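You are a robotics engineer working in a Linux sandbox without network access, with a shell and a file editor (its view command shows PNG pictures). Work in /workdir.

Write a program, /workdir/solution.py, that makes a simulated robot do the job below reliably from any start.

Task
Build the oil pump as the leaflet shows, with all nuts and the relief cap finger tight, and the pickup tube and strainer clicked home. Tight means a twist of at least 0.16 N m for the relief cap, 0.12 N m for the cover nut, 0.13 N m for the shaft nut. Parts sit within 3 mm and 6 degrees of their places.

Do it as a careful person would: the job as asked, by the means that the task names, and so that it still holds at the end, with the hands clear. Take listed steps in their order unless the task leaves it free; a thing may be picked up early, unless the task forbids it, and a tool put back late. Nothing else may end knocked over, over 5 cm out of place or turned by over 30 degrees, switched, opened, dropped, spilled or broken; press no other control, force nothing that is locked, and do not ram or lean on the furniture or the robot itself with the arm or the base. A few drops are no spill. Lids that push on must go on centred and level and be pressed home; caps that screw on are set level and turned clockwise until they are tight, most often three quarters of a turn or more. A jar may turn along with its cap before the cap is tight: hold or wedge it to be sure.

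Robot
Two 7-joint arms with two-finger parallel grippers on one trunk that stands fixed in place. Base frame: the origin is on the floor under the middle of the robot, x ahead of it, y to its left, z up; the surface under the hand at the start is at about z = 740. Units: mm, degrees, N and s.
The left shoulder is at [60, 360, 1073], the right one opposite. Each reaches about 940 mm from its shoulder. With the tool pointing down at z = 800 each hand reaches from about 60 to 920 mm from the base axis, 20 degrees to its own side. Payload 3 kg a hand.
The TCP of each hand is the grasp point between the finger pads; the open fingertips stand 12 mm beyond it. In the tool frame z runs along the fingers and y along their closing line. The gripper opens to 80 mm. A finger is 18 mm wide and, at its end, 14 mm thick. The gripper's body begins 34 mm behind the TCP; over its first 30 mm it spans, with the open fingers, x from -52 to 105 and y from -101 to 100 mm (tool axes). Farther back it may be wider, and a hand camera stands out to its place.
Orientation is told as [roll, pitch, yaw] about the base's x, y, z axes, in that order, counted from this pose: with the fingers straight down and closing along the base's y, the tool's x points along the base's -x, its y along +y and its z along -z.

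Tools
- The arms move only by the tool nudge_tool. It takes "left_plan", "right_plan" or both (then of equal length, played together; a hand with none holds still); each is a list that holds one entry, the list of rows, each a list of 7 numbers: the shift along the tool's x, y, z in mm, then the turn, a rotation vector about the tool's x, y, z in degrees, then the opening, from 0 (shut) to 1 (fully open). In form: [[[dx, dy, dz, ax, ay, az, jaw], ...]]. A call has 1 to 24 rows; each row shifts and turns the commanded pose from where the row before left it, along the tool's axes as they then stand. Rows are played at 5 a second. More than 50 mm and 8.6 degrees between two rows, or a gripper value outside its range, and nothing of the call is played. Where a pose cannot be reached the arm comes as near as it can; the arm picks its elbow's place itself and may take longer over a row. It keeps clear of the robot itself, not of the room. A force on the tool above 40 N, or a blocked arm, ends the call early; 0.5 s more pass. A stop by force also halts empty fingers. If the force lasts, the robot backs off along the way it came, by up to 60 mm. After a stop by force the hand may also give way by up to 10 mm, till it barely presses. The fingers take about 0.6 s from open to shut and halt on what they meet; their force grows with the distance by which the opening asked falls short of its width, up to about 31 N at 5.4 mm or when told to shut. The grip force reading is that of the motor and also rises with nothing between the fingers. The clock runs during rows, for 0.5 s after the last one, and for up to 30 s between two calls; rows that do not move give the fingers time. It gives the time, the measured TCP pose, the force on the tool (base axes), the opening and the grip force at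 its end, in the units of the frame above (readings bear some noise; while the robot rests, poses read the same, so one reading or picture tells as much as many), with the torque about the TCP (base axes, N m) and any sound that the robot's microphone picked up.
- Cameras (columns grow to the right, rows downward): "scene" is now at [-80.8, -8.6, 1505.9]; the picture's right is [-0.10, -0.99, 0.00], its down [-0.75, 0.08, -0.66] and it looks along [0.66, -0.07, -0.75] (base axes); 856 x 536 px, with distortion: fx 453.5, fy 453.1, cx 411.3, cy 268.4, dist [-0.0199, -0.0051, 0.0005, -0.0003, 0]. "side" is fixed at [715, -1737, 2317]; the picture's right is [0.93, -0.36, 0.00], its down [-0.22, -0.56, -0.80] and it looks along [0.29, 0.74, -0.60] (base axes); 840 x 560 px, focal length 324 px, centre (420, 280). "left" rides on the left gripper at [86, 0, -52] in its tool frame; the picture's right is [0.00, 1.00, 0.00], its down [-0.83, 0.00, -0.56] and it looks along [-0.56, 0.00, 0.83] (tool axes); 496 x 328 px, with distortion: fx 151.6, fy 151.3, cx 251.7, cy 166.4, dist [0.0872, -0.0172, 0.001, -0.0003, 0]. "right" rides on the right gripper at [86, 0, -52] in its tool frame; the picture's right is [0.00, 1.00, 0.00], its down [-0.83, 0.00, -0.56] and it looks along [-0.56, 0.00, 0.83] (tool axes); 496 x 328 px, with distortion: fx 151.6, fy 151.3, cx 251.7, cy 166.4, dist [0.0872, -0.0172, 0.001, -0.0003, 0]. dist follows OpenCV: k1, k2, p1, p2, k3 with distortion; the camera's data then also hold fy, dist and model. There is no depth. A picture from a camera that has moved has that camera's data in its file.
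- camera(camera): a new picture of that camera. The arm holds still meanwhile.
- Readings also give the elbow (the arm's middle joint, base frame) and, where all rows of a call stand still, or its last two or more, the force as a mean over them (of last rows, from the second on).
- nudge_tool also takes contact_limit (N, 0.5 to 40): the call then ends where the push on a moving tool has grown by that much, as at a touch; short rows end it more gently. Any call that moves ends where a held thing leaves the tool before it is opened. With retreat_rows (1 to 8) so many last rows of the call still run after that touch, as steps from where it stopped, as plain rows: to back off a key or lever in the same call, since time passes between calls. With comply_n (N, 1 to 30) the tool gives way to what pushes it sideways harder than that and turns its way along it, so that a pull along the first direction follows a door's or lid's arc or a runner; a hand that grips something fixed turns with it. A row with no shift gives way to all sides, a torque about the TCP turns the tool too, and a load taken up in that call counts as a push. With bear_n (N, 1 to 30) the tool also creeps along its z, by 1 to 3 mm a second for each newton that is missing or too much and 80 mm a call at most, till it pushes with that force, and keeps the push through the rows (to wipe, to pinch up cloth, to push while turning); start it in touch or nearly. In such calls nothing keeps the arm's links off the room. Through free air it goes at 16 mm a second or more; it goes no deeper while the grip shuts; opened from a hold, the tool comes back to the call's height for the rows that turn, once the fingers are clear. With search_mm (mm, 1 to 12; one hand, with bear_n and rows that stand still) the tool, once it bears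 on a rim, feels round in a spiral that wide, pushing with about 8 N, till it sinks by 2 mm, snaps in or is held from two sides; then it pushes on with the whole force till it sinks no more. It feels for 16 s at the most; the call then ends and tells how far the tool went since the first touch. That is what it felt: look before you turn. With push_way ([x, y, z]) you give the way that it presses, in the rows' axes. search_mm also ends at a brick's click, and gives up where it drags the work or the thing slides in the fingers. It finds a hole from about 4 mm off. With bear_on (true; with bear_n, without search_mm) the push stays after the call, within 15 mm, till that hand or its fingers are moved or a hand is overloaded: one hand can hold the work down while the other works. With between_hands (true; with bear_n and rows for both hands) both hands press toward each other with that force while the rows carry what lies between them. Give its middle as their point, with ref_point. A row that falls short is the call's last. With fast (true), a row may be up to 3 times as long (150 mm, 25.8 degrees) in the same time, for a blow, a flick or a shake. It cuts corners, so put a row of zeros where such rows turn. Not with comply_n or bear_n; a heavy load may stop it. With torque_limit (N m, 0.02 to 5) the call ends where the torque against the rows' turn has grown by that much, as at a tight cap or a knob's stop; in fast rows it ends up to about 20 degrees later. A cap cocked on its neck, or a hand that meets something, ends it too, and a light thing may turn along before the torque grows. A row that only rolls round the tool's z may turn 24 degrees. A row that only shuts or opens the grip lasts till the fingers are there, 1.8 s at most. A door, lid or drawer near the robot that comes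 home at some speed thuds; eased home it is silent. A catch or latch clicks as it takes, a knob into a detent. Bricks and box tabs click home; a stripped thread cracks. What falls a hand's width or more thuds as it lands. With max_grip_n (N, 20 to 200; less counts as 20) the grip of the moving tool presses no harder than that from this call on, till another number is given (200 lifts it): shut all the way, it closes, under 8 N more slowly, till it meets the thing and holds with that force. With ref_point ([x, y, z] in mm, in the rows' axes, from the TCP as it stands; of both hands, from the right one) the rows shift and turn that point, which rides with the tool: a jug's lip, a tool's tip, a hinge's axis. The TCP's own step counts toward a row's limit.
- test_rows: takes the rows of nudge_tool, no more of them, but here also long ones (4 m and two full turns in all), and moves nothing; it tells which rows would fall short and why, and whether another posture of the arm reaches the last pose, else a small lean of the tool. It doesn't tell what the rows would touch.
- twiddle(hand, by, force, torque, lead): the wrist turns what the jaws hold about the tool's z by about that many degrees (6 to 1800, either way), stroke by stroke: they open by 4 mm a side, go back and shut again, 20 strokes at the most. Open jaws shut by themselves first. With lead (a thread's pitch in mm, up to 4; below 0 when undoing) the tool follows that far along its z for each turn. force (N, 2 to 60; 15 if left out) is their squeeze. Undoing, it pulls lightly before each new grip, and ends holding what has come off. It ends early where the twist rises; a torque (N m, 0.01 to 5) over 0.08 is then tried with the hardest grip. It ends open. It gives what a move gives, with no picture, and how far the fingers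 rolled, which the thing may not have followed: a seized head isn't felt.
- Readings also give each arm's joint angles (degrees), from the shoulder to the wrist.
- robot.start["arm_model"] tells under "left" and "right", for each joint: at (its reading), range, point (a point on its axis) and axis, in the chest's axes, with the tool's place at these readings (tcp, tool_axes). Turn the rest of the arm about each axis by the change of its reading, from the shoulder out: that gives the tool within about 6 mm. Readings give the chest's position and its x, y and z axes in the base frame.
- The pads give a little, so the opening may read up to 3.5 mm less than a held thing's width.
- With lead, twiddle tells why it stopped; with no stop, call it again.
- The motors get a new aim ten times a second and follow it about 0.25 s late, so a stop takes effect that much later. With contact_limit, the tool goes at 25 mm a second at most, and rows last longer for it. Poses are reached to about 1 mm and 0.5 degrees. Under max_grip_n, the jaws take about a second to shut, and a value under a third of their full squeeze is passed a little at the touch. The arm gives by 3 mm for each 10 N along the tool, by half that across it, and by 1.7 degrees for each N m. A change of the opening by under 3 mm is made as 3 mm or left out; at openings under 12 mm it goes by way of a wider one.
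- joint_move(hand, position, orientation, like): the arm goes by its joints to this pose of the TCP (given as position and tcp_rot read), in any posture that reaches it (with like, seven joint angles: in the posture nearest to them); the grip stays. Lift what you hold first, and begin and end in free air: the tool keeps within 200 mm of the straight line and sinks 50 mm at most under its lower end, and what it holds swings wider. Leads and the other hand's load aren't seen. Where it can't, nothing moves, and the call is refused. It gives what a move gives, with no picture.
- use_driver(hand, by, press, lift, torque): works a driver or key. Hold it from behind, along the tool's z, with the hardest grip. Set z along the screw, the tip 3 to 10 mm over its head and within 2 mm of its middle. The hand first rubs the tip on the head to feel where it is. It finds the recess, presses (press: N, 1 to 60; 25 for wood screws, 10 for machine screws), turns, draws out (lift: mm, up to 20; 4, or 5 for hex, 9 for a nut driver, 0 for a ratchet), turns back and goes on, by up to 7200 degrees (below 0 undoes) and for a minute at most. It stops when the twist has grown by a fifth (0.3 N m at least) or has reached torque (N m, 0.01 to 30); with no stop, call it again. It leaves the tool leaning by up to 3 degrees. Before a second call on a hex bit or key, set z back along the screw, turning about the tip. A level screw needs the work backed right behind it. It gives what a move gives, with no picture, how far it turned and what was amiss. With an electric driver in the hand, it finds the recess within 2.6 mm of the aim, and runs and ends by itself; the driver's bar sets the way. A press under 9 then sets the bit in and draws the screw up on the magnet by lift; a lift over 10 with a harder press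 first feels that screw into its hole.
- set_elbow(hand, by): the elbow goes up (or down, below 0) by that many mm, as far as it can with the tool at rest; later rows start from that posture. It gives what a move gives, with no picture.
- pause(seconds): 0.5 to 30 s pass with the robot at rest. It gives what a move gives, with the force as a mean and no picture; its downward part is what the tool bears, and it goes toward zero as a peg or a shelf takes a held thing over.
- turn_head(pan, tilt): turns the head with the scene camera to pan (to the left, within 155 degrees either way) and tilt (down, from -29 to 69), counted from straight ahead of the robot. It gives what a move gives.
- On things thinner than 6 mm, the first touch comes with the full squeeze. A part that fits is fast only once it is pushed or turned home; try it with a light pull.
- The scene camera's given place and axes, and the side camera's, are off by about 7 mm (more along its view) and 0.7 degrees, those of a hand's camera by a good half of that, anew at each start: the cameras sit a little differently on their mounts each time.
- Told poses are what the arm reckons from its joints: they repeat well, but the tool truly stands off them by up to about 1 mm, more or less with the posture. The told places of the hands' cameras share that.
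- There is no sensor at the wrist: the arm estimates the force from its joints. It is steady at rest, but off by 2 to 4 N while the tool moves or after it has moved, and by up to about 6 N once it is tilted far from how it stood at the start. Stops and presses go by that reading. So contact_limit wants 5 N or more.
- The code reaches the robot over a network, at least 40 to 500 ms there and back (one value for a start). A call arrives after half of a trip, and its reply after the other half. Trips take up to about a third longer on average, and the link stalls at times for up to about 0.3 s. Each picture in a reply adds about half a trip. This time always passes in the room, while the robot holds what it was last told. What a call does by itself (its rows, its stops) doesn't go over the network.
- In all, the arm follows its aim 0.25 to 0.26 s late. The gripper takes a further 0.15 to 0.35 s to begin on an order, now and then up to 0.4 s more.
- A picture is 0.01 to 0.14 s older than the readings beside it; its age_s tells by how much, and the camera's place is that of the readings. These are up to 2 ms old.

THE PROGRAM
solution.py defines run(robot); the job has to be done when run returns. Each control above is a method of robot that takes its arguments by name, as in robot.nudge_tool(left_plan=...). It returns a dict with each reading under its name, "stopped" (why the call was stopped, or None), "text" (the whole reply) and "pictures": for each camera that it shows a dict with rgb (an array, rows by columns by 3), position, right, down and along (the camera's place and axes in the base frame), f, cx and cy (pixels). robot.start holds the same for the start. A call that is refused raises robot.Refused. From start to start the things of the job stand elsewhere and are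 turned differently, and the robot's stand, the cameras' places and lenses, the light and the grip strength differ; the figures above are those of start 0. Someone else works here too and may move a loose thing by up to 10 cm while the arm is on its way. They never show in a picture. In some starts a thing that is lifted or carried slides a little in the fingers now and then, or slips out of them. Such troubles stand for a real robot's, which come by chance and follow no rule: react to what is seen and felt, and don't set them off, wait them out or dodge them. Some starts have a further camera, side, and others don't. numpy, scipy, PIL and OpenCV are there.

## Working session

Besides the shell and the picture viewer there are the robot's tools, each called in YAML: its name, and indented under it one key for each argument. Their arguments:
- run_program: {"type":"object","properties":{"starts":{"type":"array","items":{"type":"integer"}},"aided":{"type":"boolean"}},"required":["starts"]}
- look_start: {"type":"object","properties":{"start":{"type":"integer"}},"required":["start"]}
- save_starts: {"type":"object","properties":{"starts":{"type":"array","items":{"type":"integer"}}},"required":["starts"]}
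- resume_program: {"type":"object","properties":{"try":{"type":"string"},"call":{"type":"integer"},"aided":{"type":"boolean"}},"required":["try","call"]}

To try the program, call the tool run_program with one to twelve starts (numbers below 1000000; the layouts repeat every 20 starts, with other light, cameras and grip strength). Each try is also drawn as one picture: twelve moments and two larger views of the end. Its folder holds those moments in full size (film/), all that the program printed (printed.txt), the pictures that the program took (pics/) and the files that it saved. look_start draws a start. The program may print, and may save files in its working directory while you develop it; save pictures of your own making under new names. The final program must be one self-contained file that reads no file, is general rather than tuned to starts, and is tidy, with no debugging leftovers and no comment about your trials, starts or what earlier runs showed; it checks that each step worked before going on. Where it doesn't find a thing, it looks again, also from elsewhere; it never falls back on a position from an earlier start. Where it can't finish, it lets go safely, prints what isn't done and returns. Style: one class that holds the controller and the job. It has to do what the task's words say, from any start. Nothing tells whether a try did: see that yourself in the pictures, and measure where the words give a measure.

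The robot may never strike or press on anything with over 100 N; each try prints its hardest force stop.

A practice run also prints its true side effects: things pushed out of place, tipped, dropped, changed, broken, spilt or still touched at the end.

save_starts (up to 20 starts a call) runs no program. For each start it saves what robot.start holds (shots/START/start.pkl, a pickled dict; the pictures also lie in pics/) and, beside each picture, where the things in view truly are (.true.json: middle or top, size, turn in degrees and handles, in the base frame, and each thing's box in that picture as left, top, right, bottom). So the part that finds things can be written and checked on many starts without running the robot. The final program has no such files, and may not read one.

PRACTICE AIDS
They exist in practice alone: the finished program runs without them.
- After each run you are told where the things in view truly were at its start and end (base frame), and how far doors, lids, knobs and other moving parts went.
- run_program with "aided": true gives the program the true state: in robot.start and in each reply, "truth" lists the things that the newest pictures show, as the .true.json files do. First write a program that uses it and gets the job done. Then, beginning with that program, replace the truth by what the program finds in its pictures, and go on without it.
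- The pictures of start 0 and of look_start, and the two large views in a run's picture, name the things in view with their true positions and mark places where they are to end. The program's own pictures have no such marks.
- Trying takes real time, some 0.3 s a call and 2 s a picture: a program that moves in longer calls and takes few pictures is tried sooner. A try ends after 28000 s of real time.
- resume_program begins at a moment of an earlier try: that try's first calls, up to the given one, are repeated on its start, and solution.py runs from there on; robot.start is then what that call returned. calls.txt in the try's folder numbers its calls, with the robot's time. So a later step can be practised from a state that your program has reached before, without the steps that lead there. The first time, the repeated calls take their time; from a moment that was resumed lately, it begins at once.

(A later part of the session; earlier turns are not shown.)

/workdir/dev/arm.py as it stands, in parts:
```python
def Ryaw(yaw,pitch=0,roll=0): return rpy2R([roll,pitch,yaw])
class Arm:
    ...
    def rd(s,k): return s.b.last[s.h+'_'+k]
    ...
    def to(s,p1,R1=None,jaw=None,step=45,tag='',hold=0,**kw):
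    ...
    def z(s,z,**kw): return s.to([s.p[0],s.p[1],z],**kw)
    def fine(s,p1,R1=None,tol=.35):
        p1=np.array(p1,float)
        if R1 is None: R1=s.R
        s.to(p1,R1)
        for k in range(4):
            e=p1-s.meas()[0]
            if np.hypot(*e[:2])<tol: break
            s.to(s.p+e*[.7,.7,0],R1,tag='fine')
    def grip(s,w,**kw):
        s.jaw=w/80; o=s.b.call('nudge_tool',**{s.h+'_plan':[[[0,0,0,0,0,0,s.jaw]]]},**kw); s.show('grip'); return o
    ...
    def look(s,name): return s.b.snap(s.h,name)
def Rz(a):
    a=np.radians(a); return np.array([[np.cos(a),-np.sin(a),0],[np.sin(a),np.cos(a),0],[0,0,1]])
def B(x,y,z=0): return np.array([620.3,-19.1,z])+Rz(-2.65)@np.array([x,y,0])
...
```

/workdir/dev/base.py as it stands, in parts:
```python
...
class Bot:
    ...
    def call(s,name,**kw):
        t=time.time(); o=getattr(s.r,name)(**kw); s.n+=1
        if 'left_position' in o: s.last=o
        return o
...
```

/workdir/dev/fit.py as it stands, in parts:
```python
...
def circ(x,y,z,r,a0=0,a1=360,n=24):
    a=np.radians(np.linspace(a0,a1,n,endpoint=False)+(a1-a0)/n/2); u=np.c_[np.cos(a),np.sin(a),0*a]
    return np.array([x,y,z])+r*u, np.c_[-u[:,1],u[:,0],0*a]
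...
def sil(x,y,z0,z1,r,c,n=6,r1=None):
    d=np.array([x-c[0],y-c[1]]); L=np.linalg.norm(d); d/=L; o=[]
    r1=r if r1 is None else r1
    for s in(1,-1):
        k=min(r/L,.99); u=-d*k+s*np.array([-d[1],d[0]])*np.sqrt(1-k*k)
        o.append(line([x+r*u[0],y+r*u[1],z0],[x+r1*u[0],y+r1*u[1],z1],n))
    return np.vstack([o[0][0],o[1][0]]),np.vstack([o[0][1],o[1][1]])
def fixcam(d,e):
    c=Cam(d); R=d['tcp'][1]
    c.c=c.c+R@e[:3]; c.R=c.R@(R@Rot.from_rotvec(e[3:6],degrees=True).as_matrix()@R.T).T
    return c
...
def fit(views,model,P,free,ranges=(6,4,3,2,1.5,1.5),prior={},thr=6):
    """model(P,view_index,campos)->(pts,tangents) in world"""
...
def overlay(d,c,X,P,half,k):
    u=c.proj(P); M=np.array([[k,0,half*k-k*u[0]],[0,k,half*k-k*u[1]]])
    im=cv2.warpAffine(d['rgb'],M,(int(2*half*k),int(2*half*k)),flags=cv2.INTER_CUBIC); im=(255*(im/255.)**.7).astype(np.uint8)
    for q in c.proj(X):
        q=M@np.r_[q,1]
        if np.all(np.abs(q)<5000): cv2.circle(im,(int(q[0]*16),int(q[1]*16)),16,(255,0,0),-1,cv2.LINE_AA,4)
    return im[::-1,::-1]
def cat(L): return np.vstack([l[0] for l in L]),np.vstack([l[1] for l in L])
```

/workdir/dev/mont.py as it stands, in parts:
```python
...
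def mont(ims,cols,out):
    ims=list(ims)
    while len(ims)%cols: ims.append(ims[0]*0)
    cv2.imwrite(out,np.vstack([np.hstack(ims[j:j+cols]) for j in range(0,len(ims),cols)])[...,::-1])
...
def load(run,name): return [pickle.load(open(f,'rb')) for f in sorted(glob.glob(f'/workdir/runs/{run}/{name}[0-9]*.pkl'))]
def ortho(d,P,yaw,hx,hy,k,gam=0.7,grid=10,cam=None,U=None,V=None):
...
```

resume_program:
  try: "runs/015_start0"
  call: 531
  aided: true

```text
start 0: the program ran to its end; ended at 718 s after 43 calls; force stops 1, the hardest at 40 N; side effects: none; picture: runs/016_start0/film.png
truly, at the start (base frame, mm): oil pump body middle [644.0, -20.0, 772.0], turned -3.0 degrees; dowel middle [624.0, 322.0, 765.0], turned -90.0 degrees; dowel middle [624.0, 272.0, 765.0], turned -90.0 degrees; long-shaft gear middle [680.0, 83.0, 790.0], turned 29.0 degrees; short-shaft gear middle [807.0, 189.0, 773.0], turned 51.0 degrees; relief plunger middle [594.0, 75.0, 753.0], turned -53.0 degrees; relief spring middle [533.0, 302.0, 758.0], turned 26.0 degrees; pump cover middle [629.0, -358.0, 752.0], turned 2.0 degrees; flanged bush middle [534.0, 242.0, 752.0], turned -78.0 degrees; flanged bush middle [495.0, 15.0, 752.0], turned 108.0 degrees; drive gear middle [705.0, -209.0, 750.0], turned -137.0 degrees; relief cap middle [545.0, 399.0, 755.0], turned -17.0 degrees; cover nut middle [500.0, -319.0, 745.0], turned 27.0 degrees; cover nut middle [427.0, -238.0, 745.0], turned 17.0 degrees; cover nut middle [579.0, -154.0, 745.0], turned 108.0 degrees; cover nut middle [730.0, -409.0, 745.0], turned -167.0 degrees
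truly, at the end (base frame, mm): oil pump body middle [644.0, -20.0, 772.0], turned -2.0 degrees; dowel middle [674.0, -31.0, 775.0], turned -93.0 degrees; pump cover middle [620.0, -20.0, 792.0], turned -3.0 degrees; flanged bush middle [639.0, -21.0, 799.0], turned -81.0 degrees; drive gear middle [603.0, -19.0, 822.0], turned -104.0 degrees; relief cap middle [718.0, -24.0, 796.0], turned 32.0 degrees; cover nut middle [500.0, -319.0, 745.0], turned 27.0 degrees; cover nut middle [427.0, -238.0, 745.0], turned 17.0 degrees; cover nut middle [562.0, -56.0, 796.0], turned 47.0 degrees; cover nut middle [730.0, -409.0, 745.0], turned -167.0 degrees; shaft nut middle [603.0, -19.0, 837.0], turned -150.0 degrees; pickup tube middle [441.0, -72.0, 759.0], turned -80.0 degrees; strainer middle [505.0, -496.0, 746.0], turned -112.0 degrees; parts block middle [655.0, 247.0, 747.0], turned -90.0 degrees
5.1] F[-2.3, -1.8, 0.9] M[0.04, 0.01, 0.38] w18.5 g30.5 j7 -83.3 t697.1 
  T [('drive gea', [602.0, -20.0, 822.0], [811.0, 832.0], -80.0, 1), ('shaft nut', [602.0, -20.0, 837.0], [831.0, 843.0], -122.0, 1)]
   #23 stroke stopped in row 3 (left hand): the force on the tool passed its limit at 40 N (the readings are from after the stop) r [602.3, -18.9, 849.9] [0.0, -20.4, 79.1] F[4.3, -2.0, -1.0] M[-0.12, 0.22, 0.1] w18.5 g31.3 j7 -78.0 t698.3 
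  T [('drive gea', [602.0, -20.0, 822.0], [811.0, 832.0], -84.0, 1), ('shaft nut', [602.0, -20.0, 837.0], [831.0, 843.0], -130.0, 1)]
   #25 inc  r [602.0, -18.8, 849.6] [0.1, -20.0, 76.3] F[2.4, 2.2, 2.2] M[-0.13, 0.2, 0.02] w18.2 g30.6 j7 -74.8 t699.6 
  T [('drive gea', [602.0, -20.0, 822.0], [811.0, 833.0], -87.0, 1), ('shaft nut', [602.0, -20.0, 837.0], [832.0, 843.0], -133.0, 1)]
   #27 inc  r [602.6, -19.0, 849.6] [0.2, -20.0, 73.1] F[2.3, 2.5, 0.4] M[-0.05, 0.22, 0.0] w18.2 g31.1 j7 -71.8 t701.0 
  T [('drive gea', [603.0, -20.0, 822.0], [811.0, 833.0], -91.0, 1), ('shaft nut', [603.0, -20.0, 837.0], [832.0, 843.0], -137.0, 1)]
   #29 inc  r [602.6, -19.0, 849.8] [0.3, -20.1, 69.9] F[1.5, 0.8, -1.5] M[-0.13, 0.1, 0.03] w18.2 g30.5 j7 -69.0 t703.0 
  T [('drive gea', [602.0, -20.0, 822.0], [811.0, 833.0], -94.0, 1), ('shaft nut', [602.0, -20.0, 837.0], [832.0, 843.0], -140.0, 1)]
   #31 inc  r [602.4, -19.0, 850.1] [0.1, -19.8, 67.3] F[3.6, 2.8, -3.2] M[-0.15, 0.14, 0.13] w18.2 g31.2 j7 -65.8 t704.4 
  T [('drive gea', [602.0, -20.0, 822.0], [811.0, 833.0], -97.0, 1), ('shaft nut', [602.0, -20.0, 837.0], [832.0, 843.0], -143.0, 1)]
   #33 inc  r [602.6, -19.1, 850.1] [0.2, -19.9, 64.2] F[2.8, 1.9, -2.6] M[-0.11, 0.21, 0.08] w18.2 g30.8 j7 -62.8 t705.7 
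  T [('drive gea', [602.0, -20.0, 822.0], [811.0, 833.0], -100.0, 1), ('shaft nut', [602.0, -20.0, 837.0], [832.0, 843.0], -146.0, 1)]
   #35 inc  r [602.6, -19.1, 850.1] [0.1, -20.0, 61.2] F[3.9, 2.7, 0.1] M[-0.21, 0.27, 0.14] w18.2 g31.6 j7 -59.6 t707.0 
  T [('drive gea', [602.0, -20.0, 822.0], [811.0, 833.0], -103.0, 1), ('shaft nut', [602.0, -20.0, 837.0], [832.0, 843.0], -149.0, 1)]
   #36 L  l [606.4, 24.2, 827.3] [0.2, -57.9, -90.1] F[1.0, -1.4, -1.2] M[0.05, -0.07, -0.04] w0.0 g0.1 j7 -140.0 t707.0 
   #37 grip  r [603.2, -19.0, 850.5] [0.1, -20.0, 61.2] F[0.8, -0.9, 1.1] M[-0.06, 0.05, 0.09] w33.3 g0.1 j7 -59.5 t709.1 
  T [('drive gea', [603.0, -19.0, 822.0], [812.0, 832.0], -104.0, 0), ('shaft nut', [603.0, -19.0, 837.0], [832.0, 843.0], -150.0, 0)]
```

```bash
cd /workdir; cut -c1-230 runs/016_start0/printed.txt | head -90
```

```text
   #2 grip  r [602.3, -19.3, 850.2] [0.1, -20.0, 64.3] F[1.5, -0.5, 2.2] M[-0.09, 0.03, 0.08] w33.3 g0.1 j7 -64.1 t677.3 
   #5 touch stopped in row 9 (left hand): touch l [602.9, 24.1, 828.6] [-0.1, -58.0, -90.1] F[1.4, 0.6, 0.4] M[0.0, 0.04, -0.01] w0.0 g24.1 j7 -140.1 t681.2 
   #6 press  l [603.7, 23.6, 829.0] [0.4, -58.0, -90.4] F[-2.1, 9.7, 10.0] M[-0.05, -0.01, -0.02] w0.0 g23.8 j7 -140.3 t682.0 
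  T [('drive gea', [603.0, -20.0, 822.0], [812.0, 832.0], -50.0, 0), ('shaft nut', [603.0, -19.0, 837.0], [832.0, 843.0], -26.0, 0)]
   #9 grip  r [602.9, -19.6, 850.3] [-0.4, -20.0, 125.2] F[3.5, -0.5, 1.0] M[-0.08, 0.08, -0.02] w18.5 g31.1 j7 -113.1 t685.7 
   #10 stroke  r [601.4, -19.1, 850.3] [-0.1, -20.1, 105.3] F[-0.7, -1.1, 0.4] M[-0.1, 0.09, 0.3] w18.5 g31.4 j7 -99.3 t686.9 
  T [('drive gea', [602.0, -19.0, 822.0], [811.0, 833.0], -60.0, 1), ('shaft nut', [602.0, -19.0, 837.0], [832.0, 843.0], -42.0, 1)]
   #12 stroke  r [601.2, -19.2, 850.4] [-0.1, -19.8, 85.3] F[-2.2, 0.2, 1.6] M[-0.11, 0.07, 0.3] w18.7 g31.1 j7 -82.6 t688.2 
  T [('drive gea', [602.0, -20.0, 822.0], [811.0, 833.0], -68.0, 1), ('shaft nut', [601.0, -19.0, 837.0], [832.0, 843.0], -61.0, 1)]
   #14 stroke  r [602.2, -19.3, 850.1] [0.3, -19.9, 65.0] F[-0.7, -2.5, 1.0] M[-0.05, 0.14, 0.25] w18.5 g30.9 j7 -63.7 t689.5 
  T [('drive gea', [602.0, -20.0, 822.0], [811.0, 832.0], -76.0, 0), ('shaft nut', [602.0, -19.0, 837.0], [832.0, 843.0], -82.0, 0)]
   #16 grip  r [602.2, -19.1, 850.3] [0.2, -19.9, 65.0] F[2.1, -0.2, 0.6] M[-0.04, 0.1, 0.07] w32.5 g0.1 j7 -63.7 t691.2 
   #18 grip  r [601.8, -18.9, 850.3] [0.4, -19.9, 124.9] F[-0.6, -1.2, -0.7] M[-0.1, 0.03, 0.13] w18.5 g30.8 j7 -112.5 t694.6 
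   #19 stroke  r [601.7, -18.8, 850.1] [0.1, -20.3, 105.3] F[-0.8, -0.9, -1.4] M[-0.01, 0.03, 0.36] w18.5 g31.0 j7 -98.6 t695.8 
  T [('drive gea', [602.0, -20.0, 822.0], [811.0, 832.0], -79.0, 1), ('shaft nut', [602.0, -20.0, 837.0], [832.0, 843.0], -102.0, 1)]
   #21 stroke  r [601.8, -18.9, 850.1] [0.1, -20.2, 85.1] F[-2.3, -1.8, 0.9] M[0.04, 0.01, 0.38] w18.5 g30.5 j7 -83.3 t697.1 
  T [('drive gea', [602.0, -20.0, 822.0], [811.0, 832.0], -80.0, 1), ('shaft nut', [602.0, -20.0, 837.0], [831.0, 843.0], -122.0, 1)]
   #23 stroke stopped in row 3 (left hand): the force on the tool passed its limit at 40 N (the readings are from after the stop) r [602.3, -18.9, 849.9] [0.0, -20.4, 79.1] F[4.3, -2.0, -1.0] M[-0.12, 0.22, 0.1] w18.5 g31.3 j7 -78
  T [('drive gea', [602.0, -20.0, 822.0], [811.0, 832.0], -84.0, 1), ('shaft nut', [602.0, -20.0, 837.0], [831.0, 843.0], -130.0, 1)]
   #25 inc  r [602.0, -18.8, 849.6] [0.1, -20.0, 76.3] F[2.4, 2.2, 2.2] M[-0.13, 0.2, 0.02] w18.2 g30.6 j7 -74.8 t699.6 
  T [('drive gea', [602.0, -20.0, 822.0], [811.0, 833.0], -87.0, 1), ('shaft nut', [602.0, -20.0, 837.0], [832.0, 843.0], -133.0, 1)]
   #27 inc  r [602.6, -19.0, 849.6] [0.2, -20.0, 73.1] F[2.3, 2.5, 0.4] M[-0.05, 0.22, 0.0] w18.2 g31.1 j7 -71.8 t701.0 
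  T [('drive gea', [603.0, -20.0, 822.0], [811.0, 833.0], -91.0, 1), ('shaft nut', [603.0, -20.0, 837.0], [832.0, 843.0], -137.0, 1)]
   #29 inc  r [602.6, -19.0, 849.8] [0.3, -20.1, 69.9] F[1.5, 0.8, -1.5] M[-0.13, 0.1, 0.03] w18.2 g30.5 j7 -69.0 t703.0 
  T [('drive gea', [602.0, -20.0, 822.0], [811.0, 833.0], -94.0, 1), ('shaft nut', [602.0, -20.0, 837.0], [832.0, 843.0], -140.0, 1)]
   #31 inc  r [602.4, -19.0, 850.1] [0.1, -19.8, 67.3] F[3.6, 2.8, -3.2] M[-0.15, 0.14, 0.13] w18.2 g31.2 j7 -65.8 t704.4 
  T [('drive gea', [602.0, -20.0, 822.0], [811.0, 833.0], -97.0, 1), ('shaft nut', [602.0, -20.0, 837.0], [832.0, 843.0], -143.0, 1)]
   #33 inc  r [602.6, -19.1, 850.1] [0.2, -19.9, 64.2] F[2.8, 1.9, -2.6] M[-0.11, 0.21, 0.08] w18.2 g30.8 j7 -62.8 t705.7 
  T [('drive gea', [602.0, -20.0, 822.0], [811.0, 833.0], -100.0, 1), ('shaft nut', [602.0, -20.0, 837.0], [832.0, 843.0], -146.0, 1)]
   #35 inc  r [602.6, -19.1, 850.1] [0.1, -20.0, 61.2] F[3.9, 2.7, 0.1] M[-0.21, 0.27, 0.14] w18.2 g31.6 j7 -59.6 t707.0 
  T [('drive gea', [602.0, -20.0, 822.0], [811.0, 833.0], -103.0, 1), ('shaft nut', [602.0, -20.0, 837.0], [832.0, 843.0], -149.0, 1)]
   #36 L  l [606.4, 24.2, 827.3] [0.2, -57.9, -90.1] F[1.0, -1.4, -1.2] M[0.05, -0.07, -0.04] w0.0 g0.1 j7 -140.0 t707.0 
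   #37 grip  r [603.2, -19.0, 850.5] [0.1, -20.0, 61.2] F[0.8, -0.9, 1.1] M[-0.06, 0.05, 0.09] w33.3 g0.1 j7 -59.5 t709.1 
  T [('drive gea', [603.0, -19.0, 822.0], [812.0, 832.0], -104.0, 0), ('shaft nut', [603.0, -19.0, 837.0], [832.0, 843.0], -150.0, 0)]
```

```bash
cd /workdir; cat > dev/e14.py <<'E'
def nut(b):
    o=b.call('camera',camera='right'); return [(t['centre'][2],t['foot_top_z'],t['yaw']) for t in o['truth'] if (t['name']=='cover nut' and t['centre'][2]>770)]
def run(robot):
    b=Bot(robot); b.call('pause',seconds=.5); L=Arm(b,'left'); R=Arm(b,'right')
    j=27/80
    def inc(d,jaw):
        b.call('nudge_tool',right_plan=[[[0,0,0,0,0,d,jaw]]]); o=b.last
        print(R.rd('tcp_rot')[2],'Mz',R.rd('moment')[2],'w',R.rd('grip_width'),nut(b) if jaw==0 else '',[l for l in o['text'].split('\n') if 'sound' in l or 'heard' in l])
    for s in range(2):
        b.call('nudge_tool',right_plan=[[[0,0,0,0,0,0,j]]+[[0,0,0,0,0,-24,j]]*5+[[0,0,0,0,0,0,0]]])
        for k in range(12):
            inc(10,0)
            if R.rd('grip_width')>16.5: break
    print('back')
    for k in range(12): inc(-8,0)
E
cat dev/base.py dev/arm.py dev/e14.py > solution.py; sed -n 345,360p runs/012_start0/calls.txt
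```

```text
345 427.6 s camera
346 431.8 s nudge_tool
347 431.9 s camera
348 436.7 s nudge_tool
349 436.8 s camera
350 440.8 s nudge_tool
351 440.9 s camera
352 445.1 s nudge_tool
353 445.2 s camera
354 449.2 s nudge_tool
355 449.3 s camera
356 453.6 s nudge_tool
357 453.6 s camera
358 458.1 s nudge_tool
359 458.2 s camera
360 459.9 s pause
```

resume_program:
  try: "runs/012_start0"
  call: 353
  aided: true

```text
start 0: the program ran to its end; ended at 479 s after 59 calls; force stops 0; side effects: lube nut2 is still touched; picture: runs/017_start0/film.png
truly, at the start (base frame, mm): oil pump body middle [644.0, -20.0, 772.0], turned -3.0 degrees; dowel middle [624.0, 322.0, 765.0], turned -90.0 degrees; dowel middle [624.0, 272.0, 765.0], turned -90.0 degrees; long-shaft gear middle [680.0, 83.0, 790.0], turned 29.0 degrees; short-shaft gear middle [807.0, 189.0, 773.0], turned 51.0 degrees; relief plunger middle [594.0, 75.0, 753.0], turned -53.0 degrees; relief spring middle [533.0, 302.0, 758.0], turned 26.0 degrees; pump cover middle [629.0, -358.0, 752.0], turned 2.0 degrees; flanged bush middle [534.0, 242.0, 752.0], turned -78.0 degrees; flanged bush middle [495.0, 15.0, 752.0], turned 108.0 degrees; drive gear middle [705.0, -209.0, 750.0], turned -137.0 degrees; relief cap middle [545.0, 399.0, 755.0], turned -17.0 degrees; cover nut middle [500.0, -319.0, 745.0], turned 27.0 degrees; cover nut middle [427.0, -238.0, 745.0], turned 17.0 degrees; cover nut middle [579.0, -154.0, 745.0], turned 108.0 degrees; cover nut middle [730.0, -409.0, 745.0], turned -167.0 degrees
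truly, at the end (base frame, mm): oil pump body middle [644.0, -20.0, 772.0], turned -3.0 degrees; dowel middle [674.0, -30.0, 775.0], turned -92.0 degrees; dowel middle [567.0, -17.0, 775.0], turned -92.0 degrees; long-shaft gear middle [603.0, -18.0, 795.0], turned 1.0 degrees; short-shaft gear middle [638.0, -20.0, 778.0], turned 48.0 degrees; pump cover middle [620.0, -19.0, 792.0], turned -3.0 degrees; flanged bush middle [638.0, -20.0, 799.0], turned -81.0 degrees; flanged bush middle [602.0, -18.0, 799.0], turned 104.0 degrees; drive gear middle [705.0, -209.0, 750.0], turned -137.0 degrees; relief cap middle [718.0, -23.0, 796.0], turned 32.0 degrees; cover nut middle [500.0, -319.0, 745.0], turned 27.0 degrees; cover nut middle [427.0, -238.0, 745.0], turned 17.0 degrees; cover nut middle [562.0, -56.0, 796.0], turned 127.0 degrees; cover nut middle [730.0, -409.0, 745.0], turned -167.0 degrees; shaft nut middle [506.0, -271.0, 745.0], turned 149.0 degrees; pickup tube middle [441.0, -72.0, 759.0], turned -80.0 degrees
91.8 Mz -0.01 w 15.1 [(796.0, [791.0, 802.0], -178.0)] []
81.8 Mz -0.02 w 15.1 [(796.0, [791.0, 802.0], 172.0)] []
71.8 Mz -0.02 w 15.1 [(796.0, [791.0, 802.0], 162.0)] []
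61.8 Mz 0.0 w 15.1 [(796.0, [791.0, 802.0], 152.0)] []
52.0 Mz -0.09 w 15.1 [(796.0, [791.0, 802.0], 142.0)] []
41.8 Mz -0.12 w 15.1 [(796.0, [791.0, 802.0], 132.0)] []
32.0 Mz 0.01 w 15.1 [(796.0, [791.0, 802.0], 122.0)] []
22.0 Mz -0.03 w 15.1 [(796.0, [790.0, 801.0], 112.0)] []
11.9 Mz -0.04 w 15.1 [(796.0, [790.0, 801.0], 102.0)] []
1.9 Mz 0.03 w 15.1 [(796.0, [790.0, 801.0], 92.0)] []
-8.2 Mz 0.07 w 15.1 [(796.0, [790.0, 801.0], 82.0)] []
-18.3 Mz 0.04 w 15.1 [(796.0, [790.0, 801.0], 72.0)] []
92.1 Mz 0.2 w 15.1 [(796.0, [790.0, 801.0], 62.0)] []
82.2 Mz 0.17 w 15.1 [(796.0, [790.0, 801.0], 54.0)] []
72.5 Mz 0.27 w 15.9 [(796.0, [790.0, 801.0], 50.0)] []
62.2 Mz 0.17 w 16.9 [(796.0, [790.0, 801.0], 49.0)] []
back
70.2 Mz -0.03 w 16.1 [(796.0, [790.0, 801.0], 49.0)] []
77.8 Mz -0.05 w 15.3 [(796.0, [790.0, 801.0], 49.0)] []
85.6 Mz -0.23 w 15.3 [(796.0, [790.0, 801.0], 54.0)] []
93.9 Mz -0.16 w 15.3 [(796.0, [790.0, 801.0], 62.0)] []
102.1 Mz -0.11 w 15.3 [(796.0, [790.0, 801.0], 70.0)] []
109.8 Mz -0.04 w 15.1 [(796.0, [790.0, 801.0], 78.0)] []
115.7 Mz -1.02 w 15.1 [(796.0, [790.0, 801.0], 84.0)] []
123.3 Mz -1.36 w 15.1 [(796.0, [790.0, 801.0], 93.0)] []
133.5 Mz 0.02 w 15.1 [(796.0, [790.0, 801.0], 103.0)] []
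141.7 Mz -0.04 w 15.1 [(796.0, [790.0, 801.0], 111.0)] []
149.8 Mz 0.07 w 15.1 [(796.0, [790.0, 802.0], 119.0)] []
157.8 Mz -0.01 w 15.1 [(796.0, [791.0, 802.0], 127.0)] []
```

```bash
cd /workdir; cut -c1-230 runs/017_start0/printed.txt | head -90
```

```text
91.8 Mz -0.01 w 15.1 [(796.0, [791.0, 802.0], -178.0)] []
81.8 Mz -0.02 w 15.1 [(796.0, [791.0, 802.0], 172.0)] []
71.8 Mz -0.02 w 15.1 [(796.0, [791.0, 802.0], 162.0)] []
61.8 Mz 0.0 w 15.1 [(796.0, [791.0, 802.0], 152.0)] []
52.0 Mz -0.09 w 15.1 [(796.0, [791.0, 802.0], 142.0)] []
41.8 Mz -0.12 w 15.1 [(796.0, [791.0, 802.0], 132.0)] []
32.0 Mz 0.01 w 15.1 [(796.0, [791.0, 802.0], 122.0)] []
22.0 Mz -0.03 w 15.1 [(796.0, [790.0, 801.0], 112.0)] []
11.9 Mz -0.04 w 15.1 [(796.0, [790.0, 801.0], 102.0)] []
1.9 Mz 0.03 w 15.1 [(796.0, [790.0, 801.0], 92.0)] []
-8.2 Mz 0.07 w 15.1 [(796.0, [790.0, 801.0], 82.0)] []
-18.3 Mz 0.04 w 15.1 [(796.0, [790.0, 801.0], 72.0)] []
92.1 Mz 0.2 w 15.1 [(796.0, [790.0, 801.0], 62.0)] []
82.2 Mz 0.17 w 15.1 [(796.0, [790.0, 801.0], 54.0)] []
72.5 Mz 0.27 w 15.9 [(796.0, [790.0, 801.0], 50.0)] []
62.2 Mz 0.17 w 16.9 [(796.0, [790.0, 801.0], 49.0)] []
back
70.2 Mz -0.03 w 16.1 [(796.0, [790.0, 801.0], 49.0)] []
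77.8 Mz -0.05 w 15.3 [(796.0, [790.0, 801.0], 49.0)] []
85.6 Mz -0.23 w 15.3 [(796.0, [790.0, 801.0], 54.0)] []
93.9 Mz -0.16 w 15.3 [(796.0, [790.0, 801.0], 62.0)] []
102.1 Mz -0.11 w 15.3 [(796.0, [790.0, 801.0], 70.0)] []
109.8 Mz -0.04 w 15.1 [(796.0, [790.0, 801.0], 78.0)] []
115.7 Mz -1.02 w 15.1 [(796.0, [790.0, 801.0], 84.0)] []
123.3 Mz -1.36 w 15.1 [(796.0, [790.0, 801.0], 93.0)] []
133.5 Mz 0.02 w 15.1 [(796.0, [790.0, 801.0], 103.0)] []
141.7 Mz -0.04 w 15.1 [(796.0, [790.0, 801.0], 111.0)] []
149.8 Mz 0.07 w 15.1 [(796.0, [790.0, 802.0], 119.0)] []
157.8 Mz -0.01 w 15.1 [(796.0, [791.0, 802.0], 127.0)] []
```

```bash
cd /workdir
cat dev/g3.py | head -60; python - <<'E'
import pickle,glob
seen=set()
for f in sorted(glob.glob('/workdir/runs/0*/*.pkl')):
    d=pickle.load(open(f,'rb'))
    for t in (d.get('truth') or []) if isinstance(d,dict) else []:
        if t['name'] not in seen: seen.add(t['name']); print(f[14:],t)
E
```

```text
from fit import *
r='003_start0'
eL,eR=pickle.load(open('/workdir/dev/cal0.pkl','rb'))
class A(dict):
    __getattr__=dict.__getitem__
def run(name,e,model,P,free,idx=None,half=50,k=4,ranges=(8,6,4,3,2,1.5)):
    V=load(r,name); V=[V[i] for i in idx] if idx else V
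    P=dict(P); P.update(zip(['ex','ey','ez','ea','eb','ec'],e))
    m=lambda P,i,c: cat(model(A(P),c))
    P,cs=fit(V,m,P,['x','y'],ranges=(16,12,8))
    P,cs=fit(V,m,P,free.split(),ranges=ranges)
    return [overlay(d,c,m(P,0,c.c)[0],[P['x'],P['y'],752],half,200/half) for d,c in zip(V,cs)]
def near(p,c,z,r,w=70,n=12):
    a=np.degrees(np.arctan2(c[1]-p.y,c[0]-p.x)); return circ(p.x,p.y,z,r,a-w,a+w,n)
def poly(p,z,af,n=6):
    v=[np.array([p.x,p.y,z])+af/2/np.cos(np.pi/n)*np.array([np.cos(a),np.sin(a),0]) for a in np.radians(p.yaw+30+np.arange(n+1)*360/n)]
    return cat([line(v[i]*.85+v[i+1]*.15,v[i]*.15+v[i+1]*.85,4) for i in range(n)])
L=[]
L+=run('strainer',eR,lambda p,c:[circ(p.x,p.y,p.z,p.r),circ(p.x,p.y,p.z,p.ri),near(p,c,740,p.rb)],dict(x=512,y=-490,z=754,r=27,ri=20,rb=27),'x y z r ri rb',[1,2],half=100)
L+=run('snut',eR,lambda p,c:[poly(p,p.z,p.af),circ(p.x,p.y,p.z,p.ri),near(p,c,740,p.rb,100)],dict(x=510,y=-268,z=752,af=19,ri=5,rb=13,yaw=28),'x y z af ri rb yaw',[1,2])
L+=run('drive',eR,lambda p,c:[circ(p.x,p.y,p.z,p.r),near(p,c,p.z2,p.r)],dict(x=705,y=-209,z=760,r=15,z2=750),'x y z r z2',[0,1,2,3],half=67)
L+=run('bush',eL,lambda p,c:[circ(p.x,p.y,p.z,p.r),circ(p.x,p.y,p.z,p.ri),sil(p.x,p.y,742,752,p.rb,c)],dict(x=534,y=242,z=765,r=13,ri=7,rb=10),'x y z r ri rb',[0,1,2])
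L+=run('cap',eL,lambda p,c:[circ(p.x,p.y,p.z,p.r),poly(p,p.z2,p.af)],dict(x=545,y=399,z=771,r=13,z2=757,af=30,yaw=-17),'x y z r z2 af yaw',[0,1,2])
mont(L,4,'/workdir/v/a.png')
def side(d,e,p,hx,hy,k):
    c=fixcam(d,e); u=np.array([p[0]-c.c[0],p[1]-c.c[1],0]); u/=np.linalg.norm(u)
    return ortho(d,[p[0],p[1],740+hy-10],0,hx,hy,k,U=np.array([u[1],-u[0],0]),V=np.array([0,0,1.]),cam=c,grid=5)
T=load(r,'tube')
mont([ortho(T[i],[460,-60,760],-105,60,35,6,cam=fixcam(T[i],eR),grid=5) for i in (1,2,3,4)],2,'/workdir/v/b.png')
003_start0/body0.pkl {'name': 'oil pump body', 'centre': [644.0, -20.0, 772.0], 'size': [186.0, 104.0, 63.0], 'yaw': -3.0, 'tilt': 0, 'foot_top_z': [740.0, 803.0]}
003_start0/body0.pkl {'name': 'dowel', 'centre': [624.0, 322.0, 765.0], 'size': [10.0, 10.0, 42.0], 'yaw': -90.0, 'tilt': 0, 'foot_top_z': [744.0, 786.0]}
003_start0/body0.pkl {'name': 'long-shaft gear', 'centre': [680.0, 83.0, 790.0], 'size': [42.0, 41.0, 100.0], 'yaw': 29.0, 'tilt': 0, 'foot_top_z': [740.0, 840.0]}
003_start0/body0.pkl {'name': 'short-shaft gear', 'centre': [807.0, 189.0, 773.0], 'size': [42.0, 41.0, 66.0], 'yaw': 51.0, 'tilt': 0, 'foot_top_z': [740.0, 806.0]}
003_start0/body0.pkl {'name': 'relief plunger', 'centre': [594.0, 75.0, 753.0], 'size': [16.0, 16.0, 26.0], 'yaw': -53.0, 'tilt': 0, 'foot_top_z': [740.0, 766.0]}
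003_start0/body0.pkl {'name': 'relief spring', 'centre': [533.0, 302.0, 758.0], 'size': [15.0, 15.0, 36.0], 'yaw': 26.0, 'tilt': 0, 'foot_top_z': [740.0, 776.0]}
003_start0/body0.pkl {'name': 'pump cover', 'centre': [629.0, -358.0, 752.0], 'size': [140.0, 104.0, 24.0], 'yaw': 2.0, 'tilt': 0, 'foot_top_z': [740.0, 764.0]}
003_start0/body0.pkl {'name': 'flanged bush', 'centre': [534.0, 242.0, 752.0], 'size': [26.0, 26.0, 25.0], 'yaw': -78.0, 'tilt': 0, 'foot_top_z': [740.0, 765.0]}
003_start0/body0.pkl {'name': 'drive gear', 'centre': [705.0, -209.0, 750.0], 'size': [66.0, 66.0, 20.0], 'yaw': -137.0, 'tilt': 0, 'foot_top_z': [740.0, 760.0]}
003_start0/body0.pkl {'name': 'relief cap', 'centre': [545.0, 399.0, 755.0], 'size': [30.0, 35.0, 31.0], 'yaw': -17.0, 'tilt': 0, 'foot_top_z': [740.0, 771.0]}
003_start0/body0.pkl {'name': 'cover nut', 'centre': [500.0, -319.0, 745.0], 'size': [22.0, 22.0, 11.0], 'yaw': 27.0, 'tilt': 0, 'foot_top_z': [740.0, 751.0]}
006_start0/c0.pkl {'name': 'shaft nut', 'centre': [506.0, -271.0, 745.0], 'size': [26.0, 26.0, 11.0], 'yaw': 149.0, 'tilt': 0, 'foot_top_z': [740.0, 751.0]}
008_start0/k0.pkl {'name': 'pickup tube', 'centre': [441.0, -72.0, 759.0], 'size': [53.0, 53.0, 82.0], 'yaw': -80.0, 'tilt': 77, 'foot_top_z': [722.0, 796.0]}
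008_start0/k1.pkl {'name': 'strainer', 'centre': [505.0, -496.0, 746.0], 'size': [58.0, 58.0, 12.0], 'yaw': -112.0, 'tilt': 0, 'foot_top_z': [740.0, 752.0]}
009_start0/n0.pkl {'name': 'parts block', 'centre': [655.0, 247.0, 747.0], 'size': [210.0, 130.0, 14.0], 'yaw': -90.0, 'tilt': 0, 'foot_top_z': [740.0, 754.0]}
013_start0/d0.pkl {'name': 'leaflet', 'centre': [904.0, -128.0, 873.0], 'size': [420.0, 193.0, 265.0], 'yaw': -101.0, 'tilt': 0, 'foot_top_z': [740.0, 1005.0]}
```

```bash
cd /workdir/dev; cat > t1.py <<'E'
from fit import *
eL,eR=pickle.load(open('/workdir/dev/cal0.pkl','rb'))
T=load('003_start0','tube')
a=np.radians(-80); t=np.radians(13); U=np.array([np.cos(a)*np.cos(t),np.sin(a)*np.cos(t),-np.sin(t)]); C=np.array([441,-72,759.])
ims=[]
for i in (1,2,3,4):
    c=fixcam(T[i],eR); V=np.cross(c.c-C,U); V/=np.linalg.norm(V); print(c.c-C)
    ims.append(ortho(T[i],C,0,55,35,8,cam=c,grid=5,U=U,V=V))
mont(ims,2,'/workdir/v/a.png')
E
python t1.py
```

```text
[-17.82537967   5.18031192 106.81929454]
[-62.99363024   3.646655   106.92024745]
[ 23.39813423  10.1016655  107.23090127]
[ 22.766614    79.02273356 106.61662192]
```

View /workdir/v/a.png

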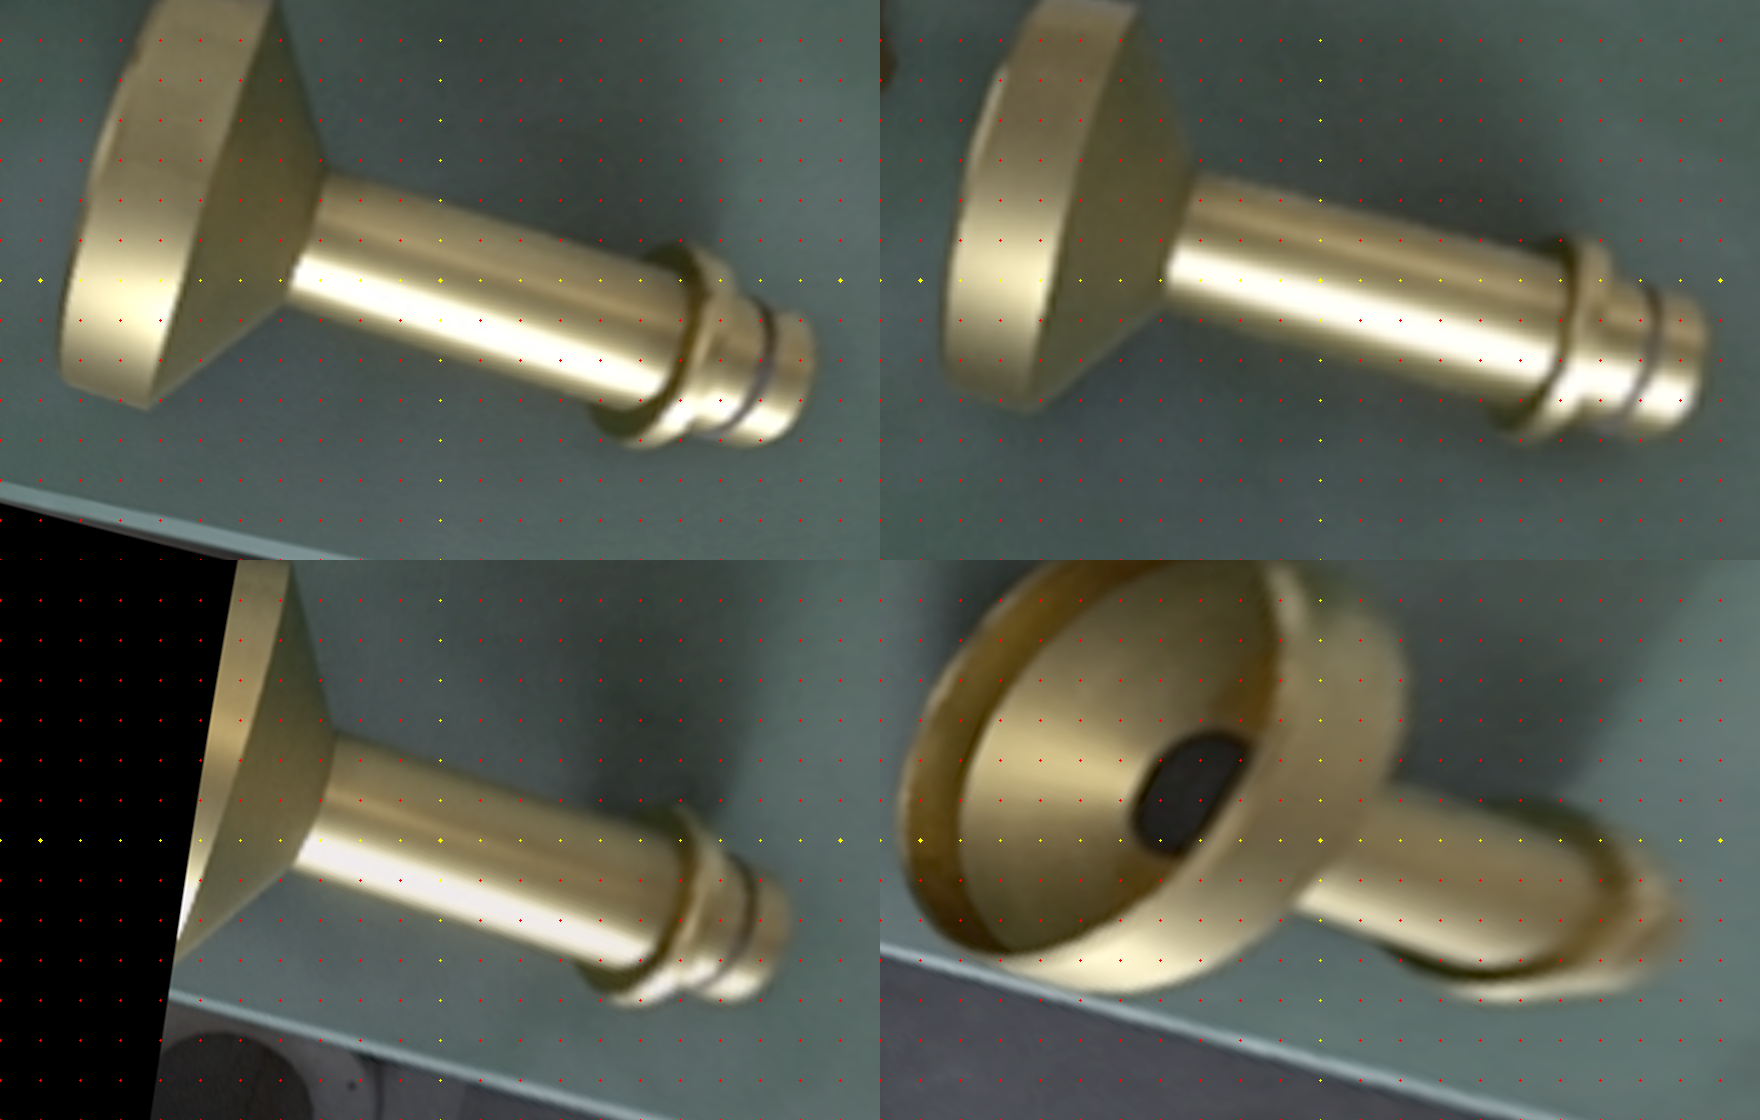

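```bash
cd /workdir/dev; cat > g4.py <<'E'
from fit import *
eL,eR=pickle.load(open('/workdir/dev/cal0.pkl','rb'))
V=load('003_start0','tube')[1:]
class A(dict):
    __getattr__=dict.__getitem__
def frame(p):
    a=np.radians(p.az); t=np.radians(p.t); Z=-np.array([np.cos(a)*np.cos(t),np.sin(a)*np.cos(t),-np.sin(t)]); Y=np.cross([0,0,1],Z); Y/=np.linalg.norm(Y); X=np.cross(Y,Z)
    return np.c_[X,Y,Z],np.array([p.x,p.y,p.z])-41*Z
def model(P,i,c):
    p=A(P); R,o=frame(p); cl=R.T@(c-o); az=np.degrees(np.arctan2(cl[1],cl[0]))
    def near(z,r,w=60): return circ(0,0,z,r,az-w,az+w,12)
    L=[sil(0,0,20,50,p.rs,cl,10),sil(0,0,p.c0+1,p.L-1,p.rc,cl,4),near(p.L,p.rc)]
    if i<3: L+=[near(p.c0,p.rc),near(p.s1,p.rs),near(p.k1,p.rk),near(p.k0,p.rk,40),near(0,p.rt),sil(0,0,1,7,p.rt,cl,3)]
    else: L+=[circ(0,0,p.L,p.rc,az+60,az+300,20),near(p.c0,p.rc)]
    X,T=cat(L); return X@R.T+o,T@R.T
P=dict(x=441,y=-72,z=759,az=-96,t=13,rs=9,rc=26.5,c0=72,L=82,s1=58,k0=12,k1=15,rk=13,rt=9); P.update(zip(['ex','ey','ez','ea','eb','ec'],eR))
P,cs=fit(V,model,P,'x y az'.split(),ranges=(10,8,6))
P,cs=fit(V,model,P,'x y z az t rs rc c0 s1 k0 k1 rk rt L'.split(),ranges=(6,4,3,2,1.5))
mont([overlay(d,c,model(P,i,c.c)[0],[441,-72,759],100,4) for i,(d,c) in enumerate(zip(V,cs))],2,'/workdir/v/a.png')
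E
python g4.py
```

```text
med res 0.94 x=441.33(0.03) y=-71.53(0.02) az=-97.90(0.06)
med res 0.311 x=441.32(0.05) y=-71.13(0.15) z=761.16(0.13) az=-98.53(0.12) t=10.49(0.25) rs=8.11(0.07) rc=26.37(0.11) c0=68.48(0.24) s1=57.22(0.20) k0=15.31(0.26) k1=15.31(0.27) rk=12.21(0.34) rt=6.94(0.13) L=79.55(0.23)
```

View /workdir/v/a.png

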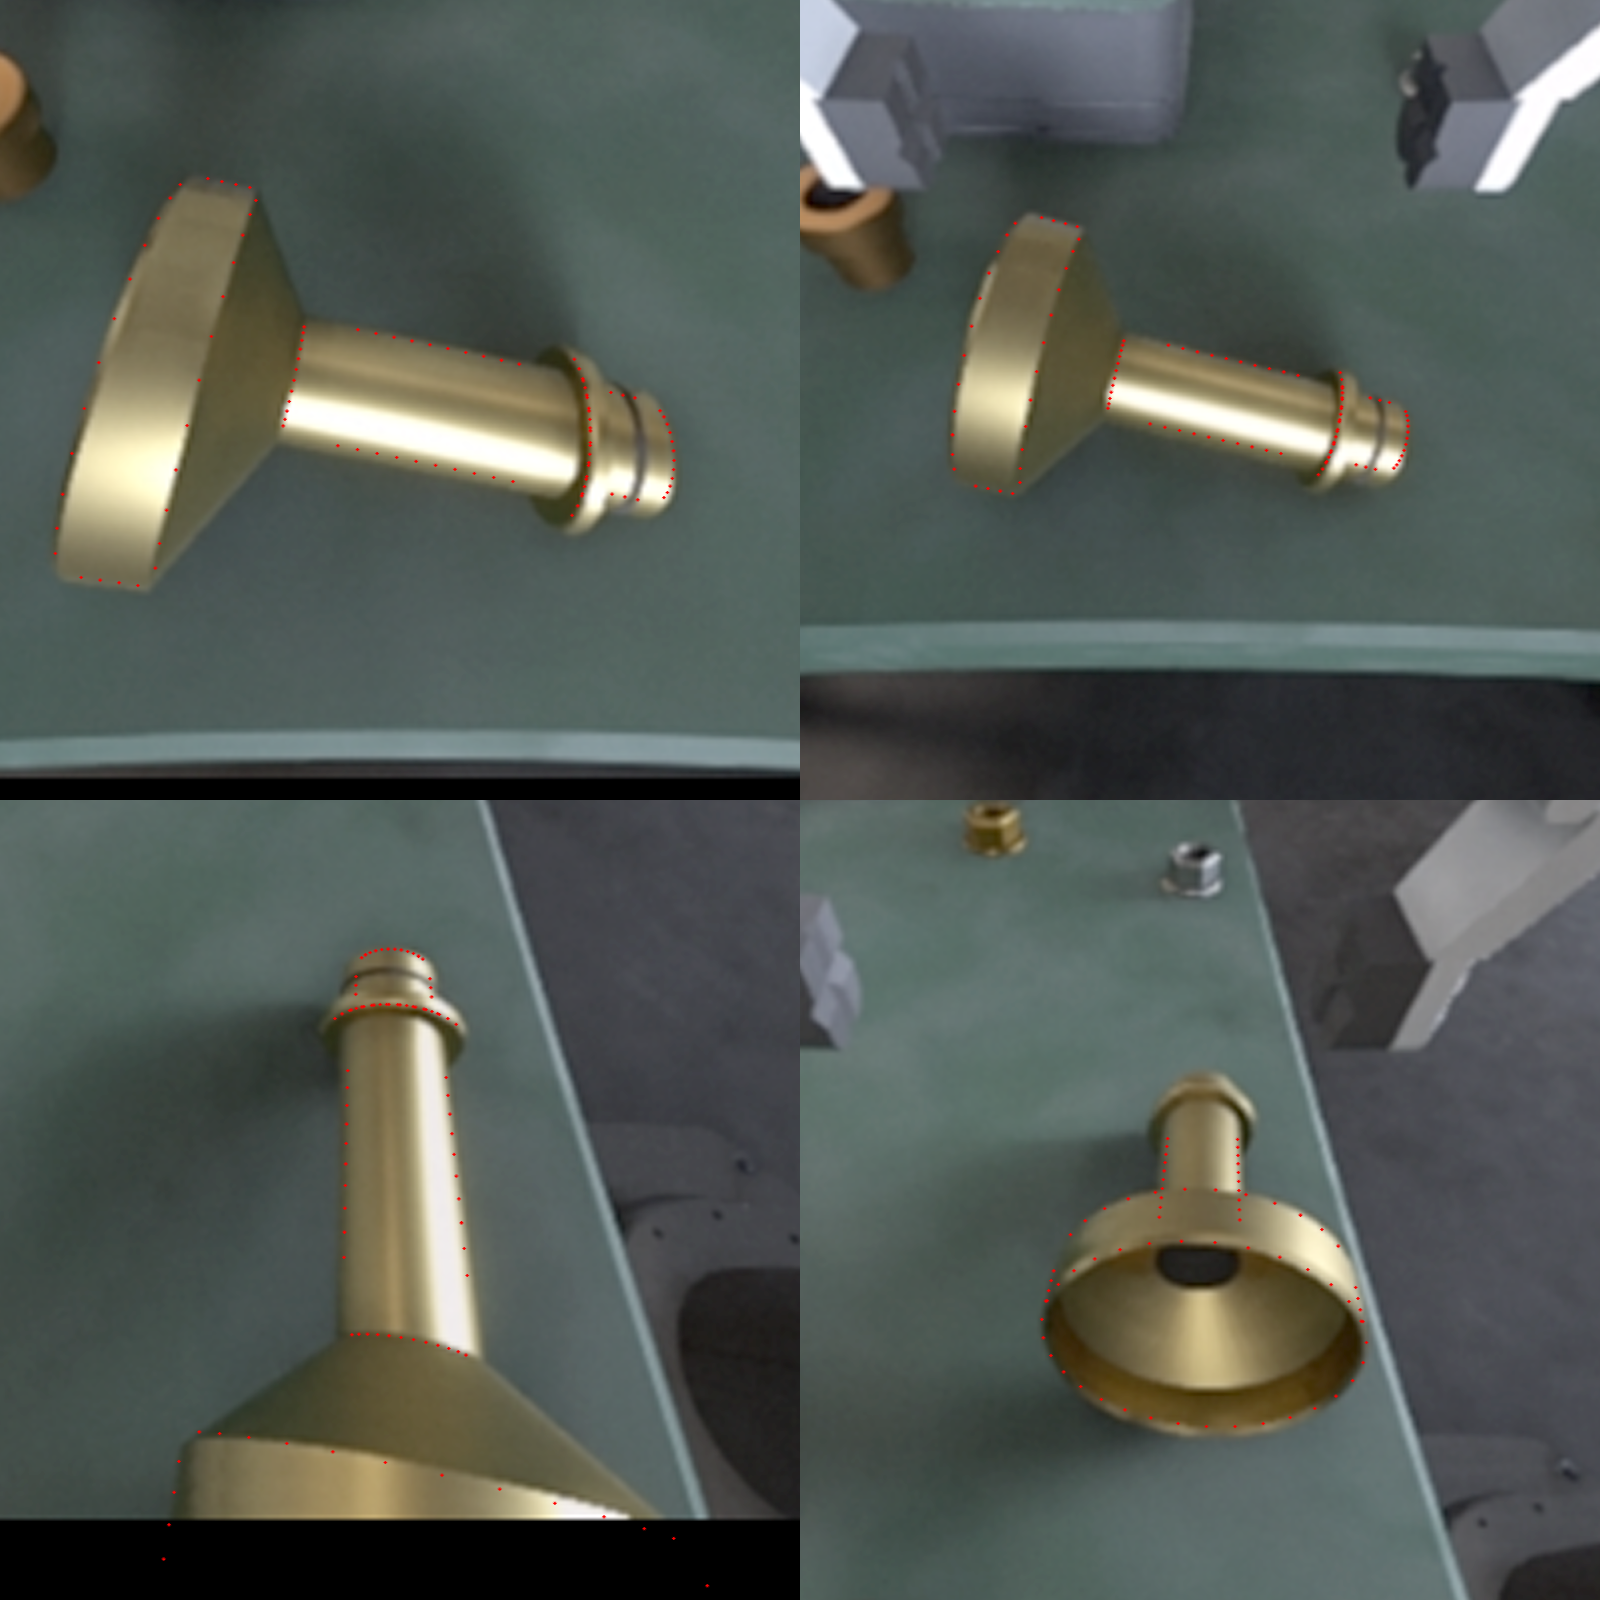

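```bash
cd /workdir
cat > dev/e15.py <<'E'
def tr(b,cam,names):
    o=b.call('camera',camera=cam); print('  T',[(t['name'][:9],t['centre'],t['foot_top_z'],t['yaw'],t['tilt']) for t in o['truth'] if any(n in t['name'] for n in names)])
def run(robot):
    b=Bot(robot); b.call('pause',seconds=.5); L=Arm(b,'left'); R=Arm(b,'right')
    N=['tube','strainer','body']
    az=-98.3; t=45; tl=12.9
    U=Rz(az)@[np.cos(np.radians(tl)),0,-np.sin(np.radians(tl))]; C=np.array([441.3,-71.6,758.9])-36*U
    Rp=Ryaw(az+180,t); p=C-3*Rp[:,2]
    L.to([450,50,930],Ryaw(40,10)); L.to(p-110*Rp[:,2]+[0,0,30],Rp,tag='pre'); L.look('t0')
    L.fine(p-45*Rp[:,2]); L.look('t1')
    L.to(p,step=10,contact_limit=10,tag='at'); L.look('t2'); L.grip(0); L.look('t3'); tr(b,'left',N)
    L.z(820); L.look('t4'); tr(b,'left',N); L.z(950)
    beta=90-tl-t
    Ri=Ryaw(0,-beta); P=B(15,33)+[0,-.8,0]
    L.to([500,50,970],Ryaw(40,0)); L.to(P+[0,0,804+77+25]-3*Ri[:,2],Ri,tag='over'); L.look('t5'); tr(b,'left',N)
    L.fine(P+[0,0,804+77+6]-3*Ri[:,2]); L.look('t6'); tr(b,'left',N)
    L.to(P+[0,0,804+77-16]-3*Ri[:,2],step=1.5,contact_limit=7,tag='insert'); L.look('t7'); tr(b,'left',N)
    for k in range(8):
        L.to(L.p-[0,0,1.5],hold=2,tag='push'); tr(b,'left',N)
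        if L.rd('contact_force')[2]>28: break
    L.look('t8'); L.grip(70); tr(b,'left',N); L.to(L.p-60*Ri[:,2]); L.look('t9')
E
cat dev/base.py dev/arm.py dev/e15.py > solution.py; tail -1 runs/016_start0/calls.txt
```

```text
574 718.3 s nudge_tool
```

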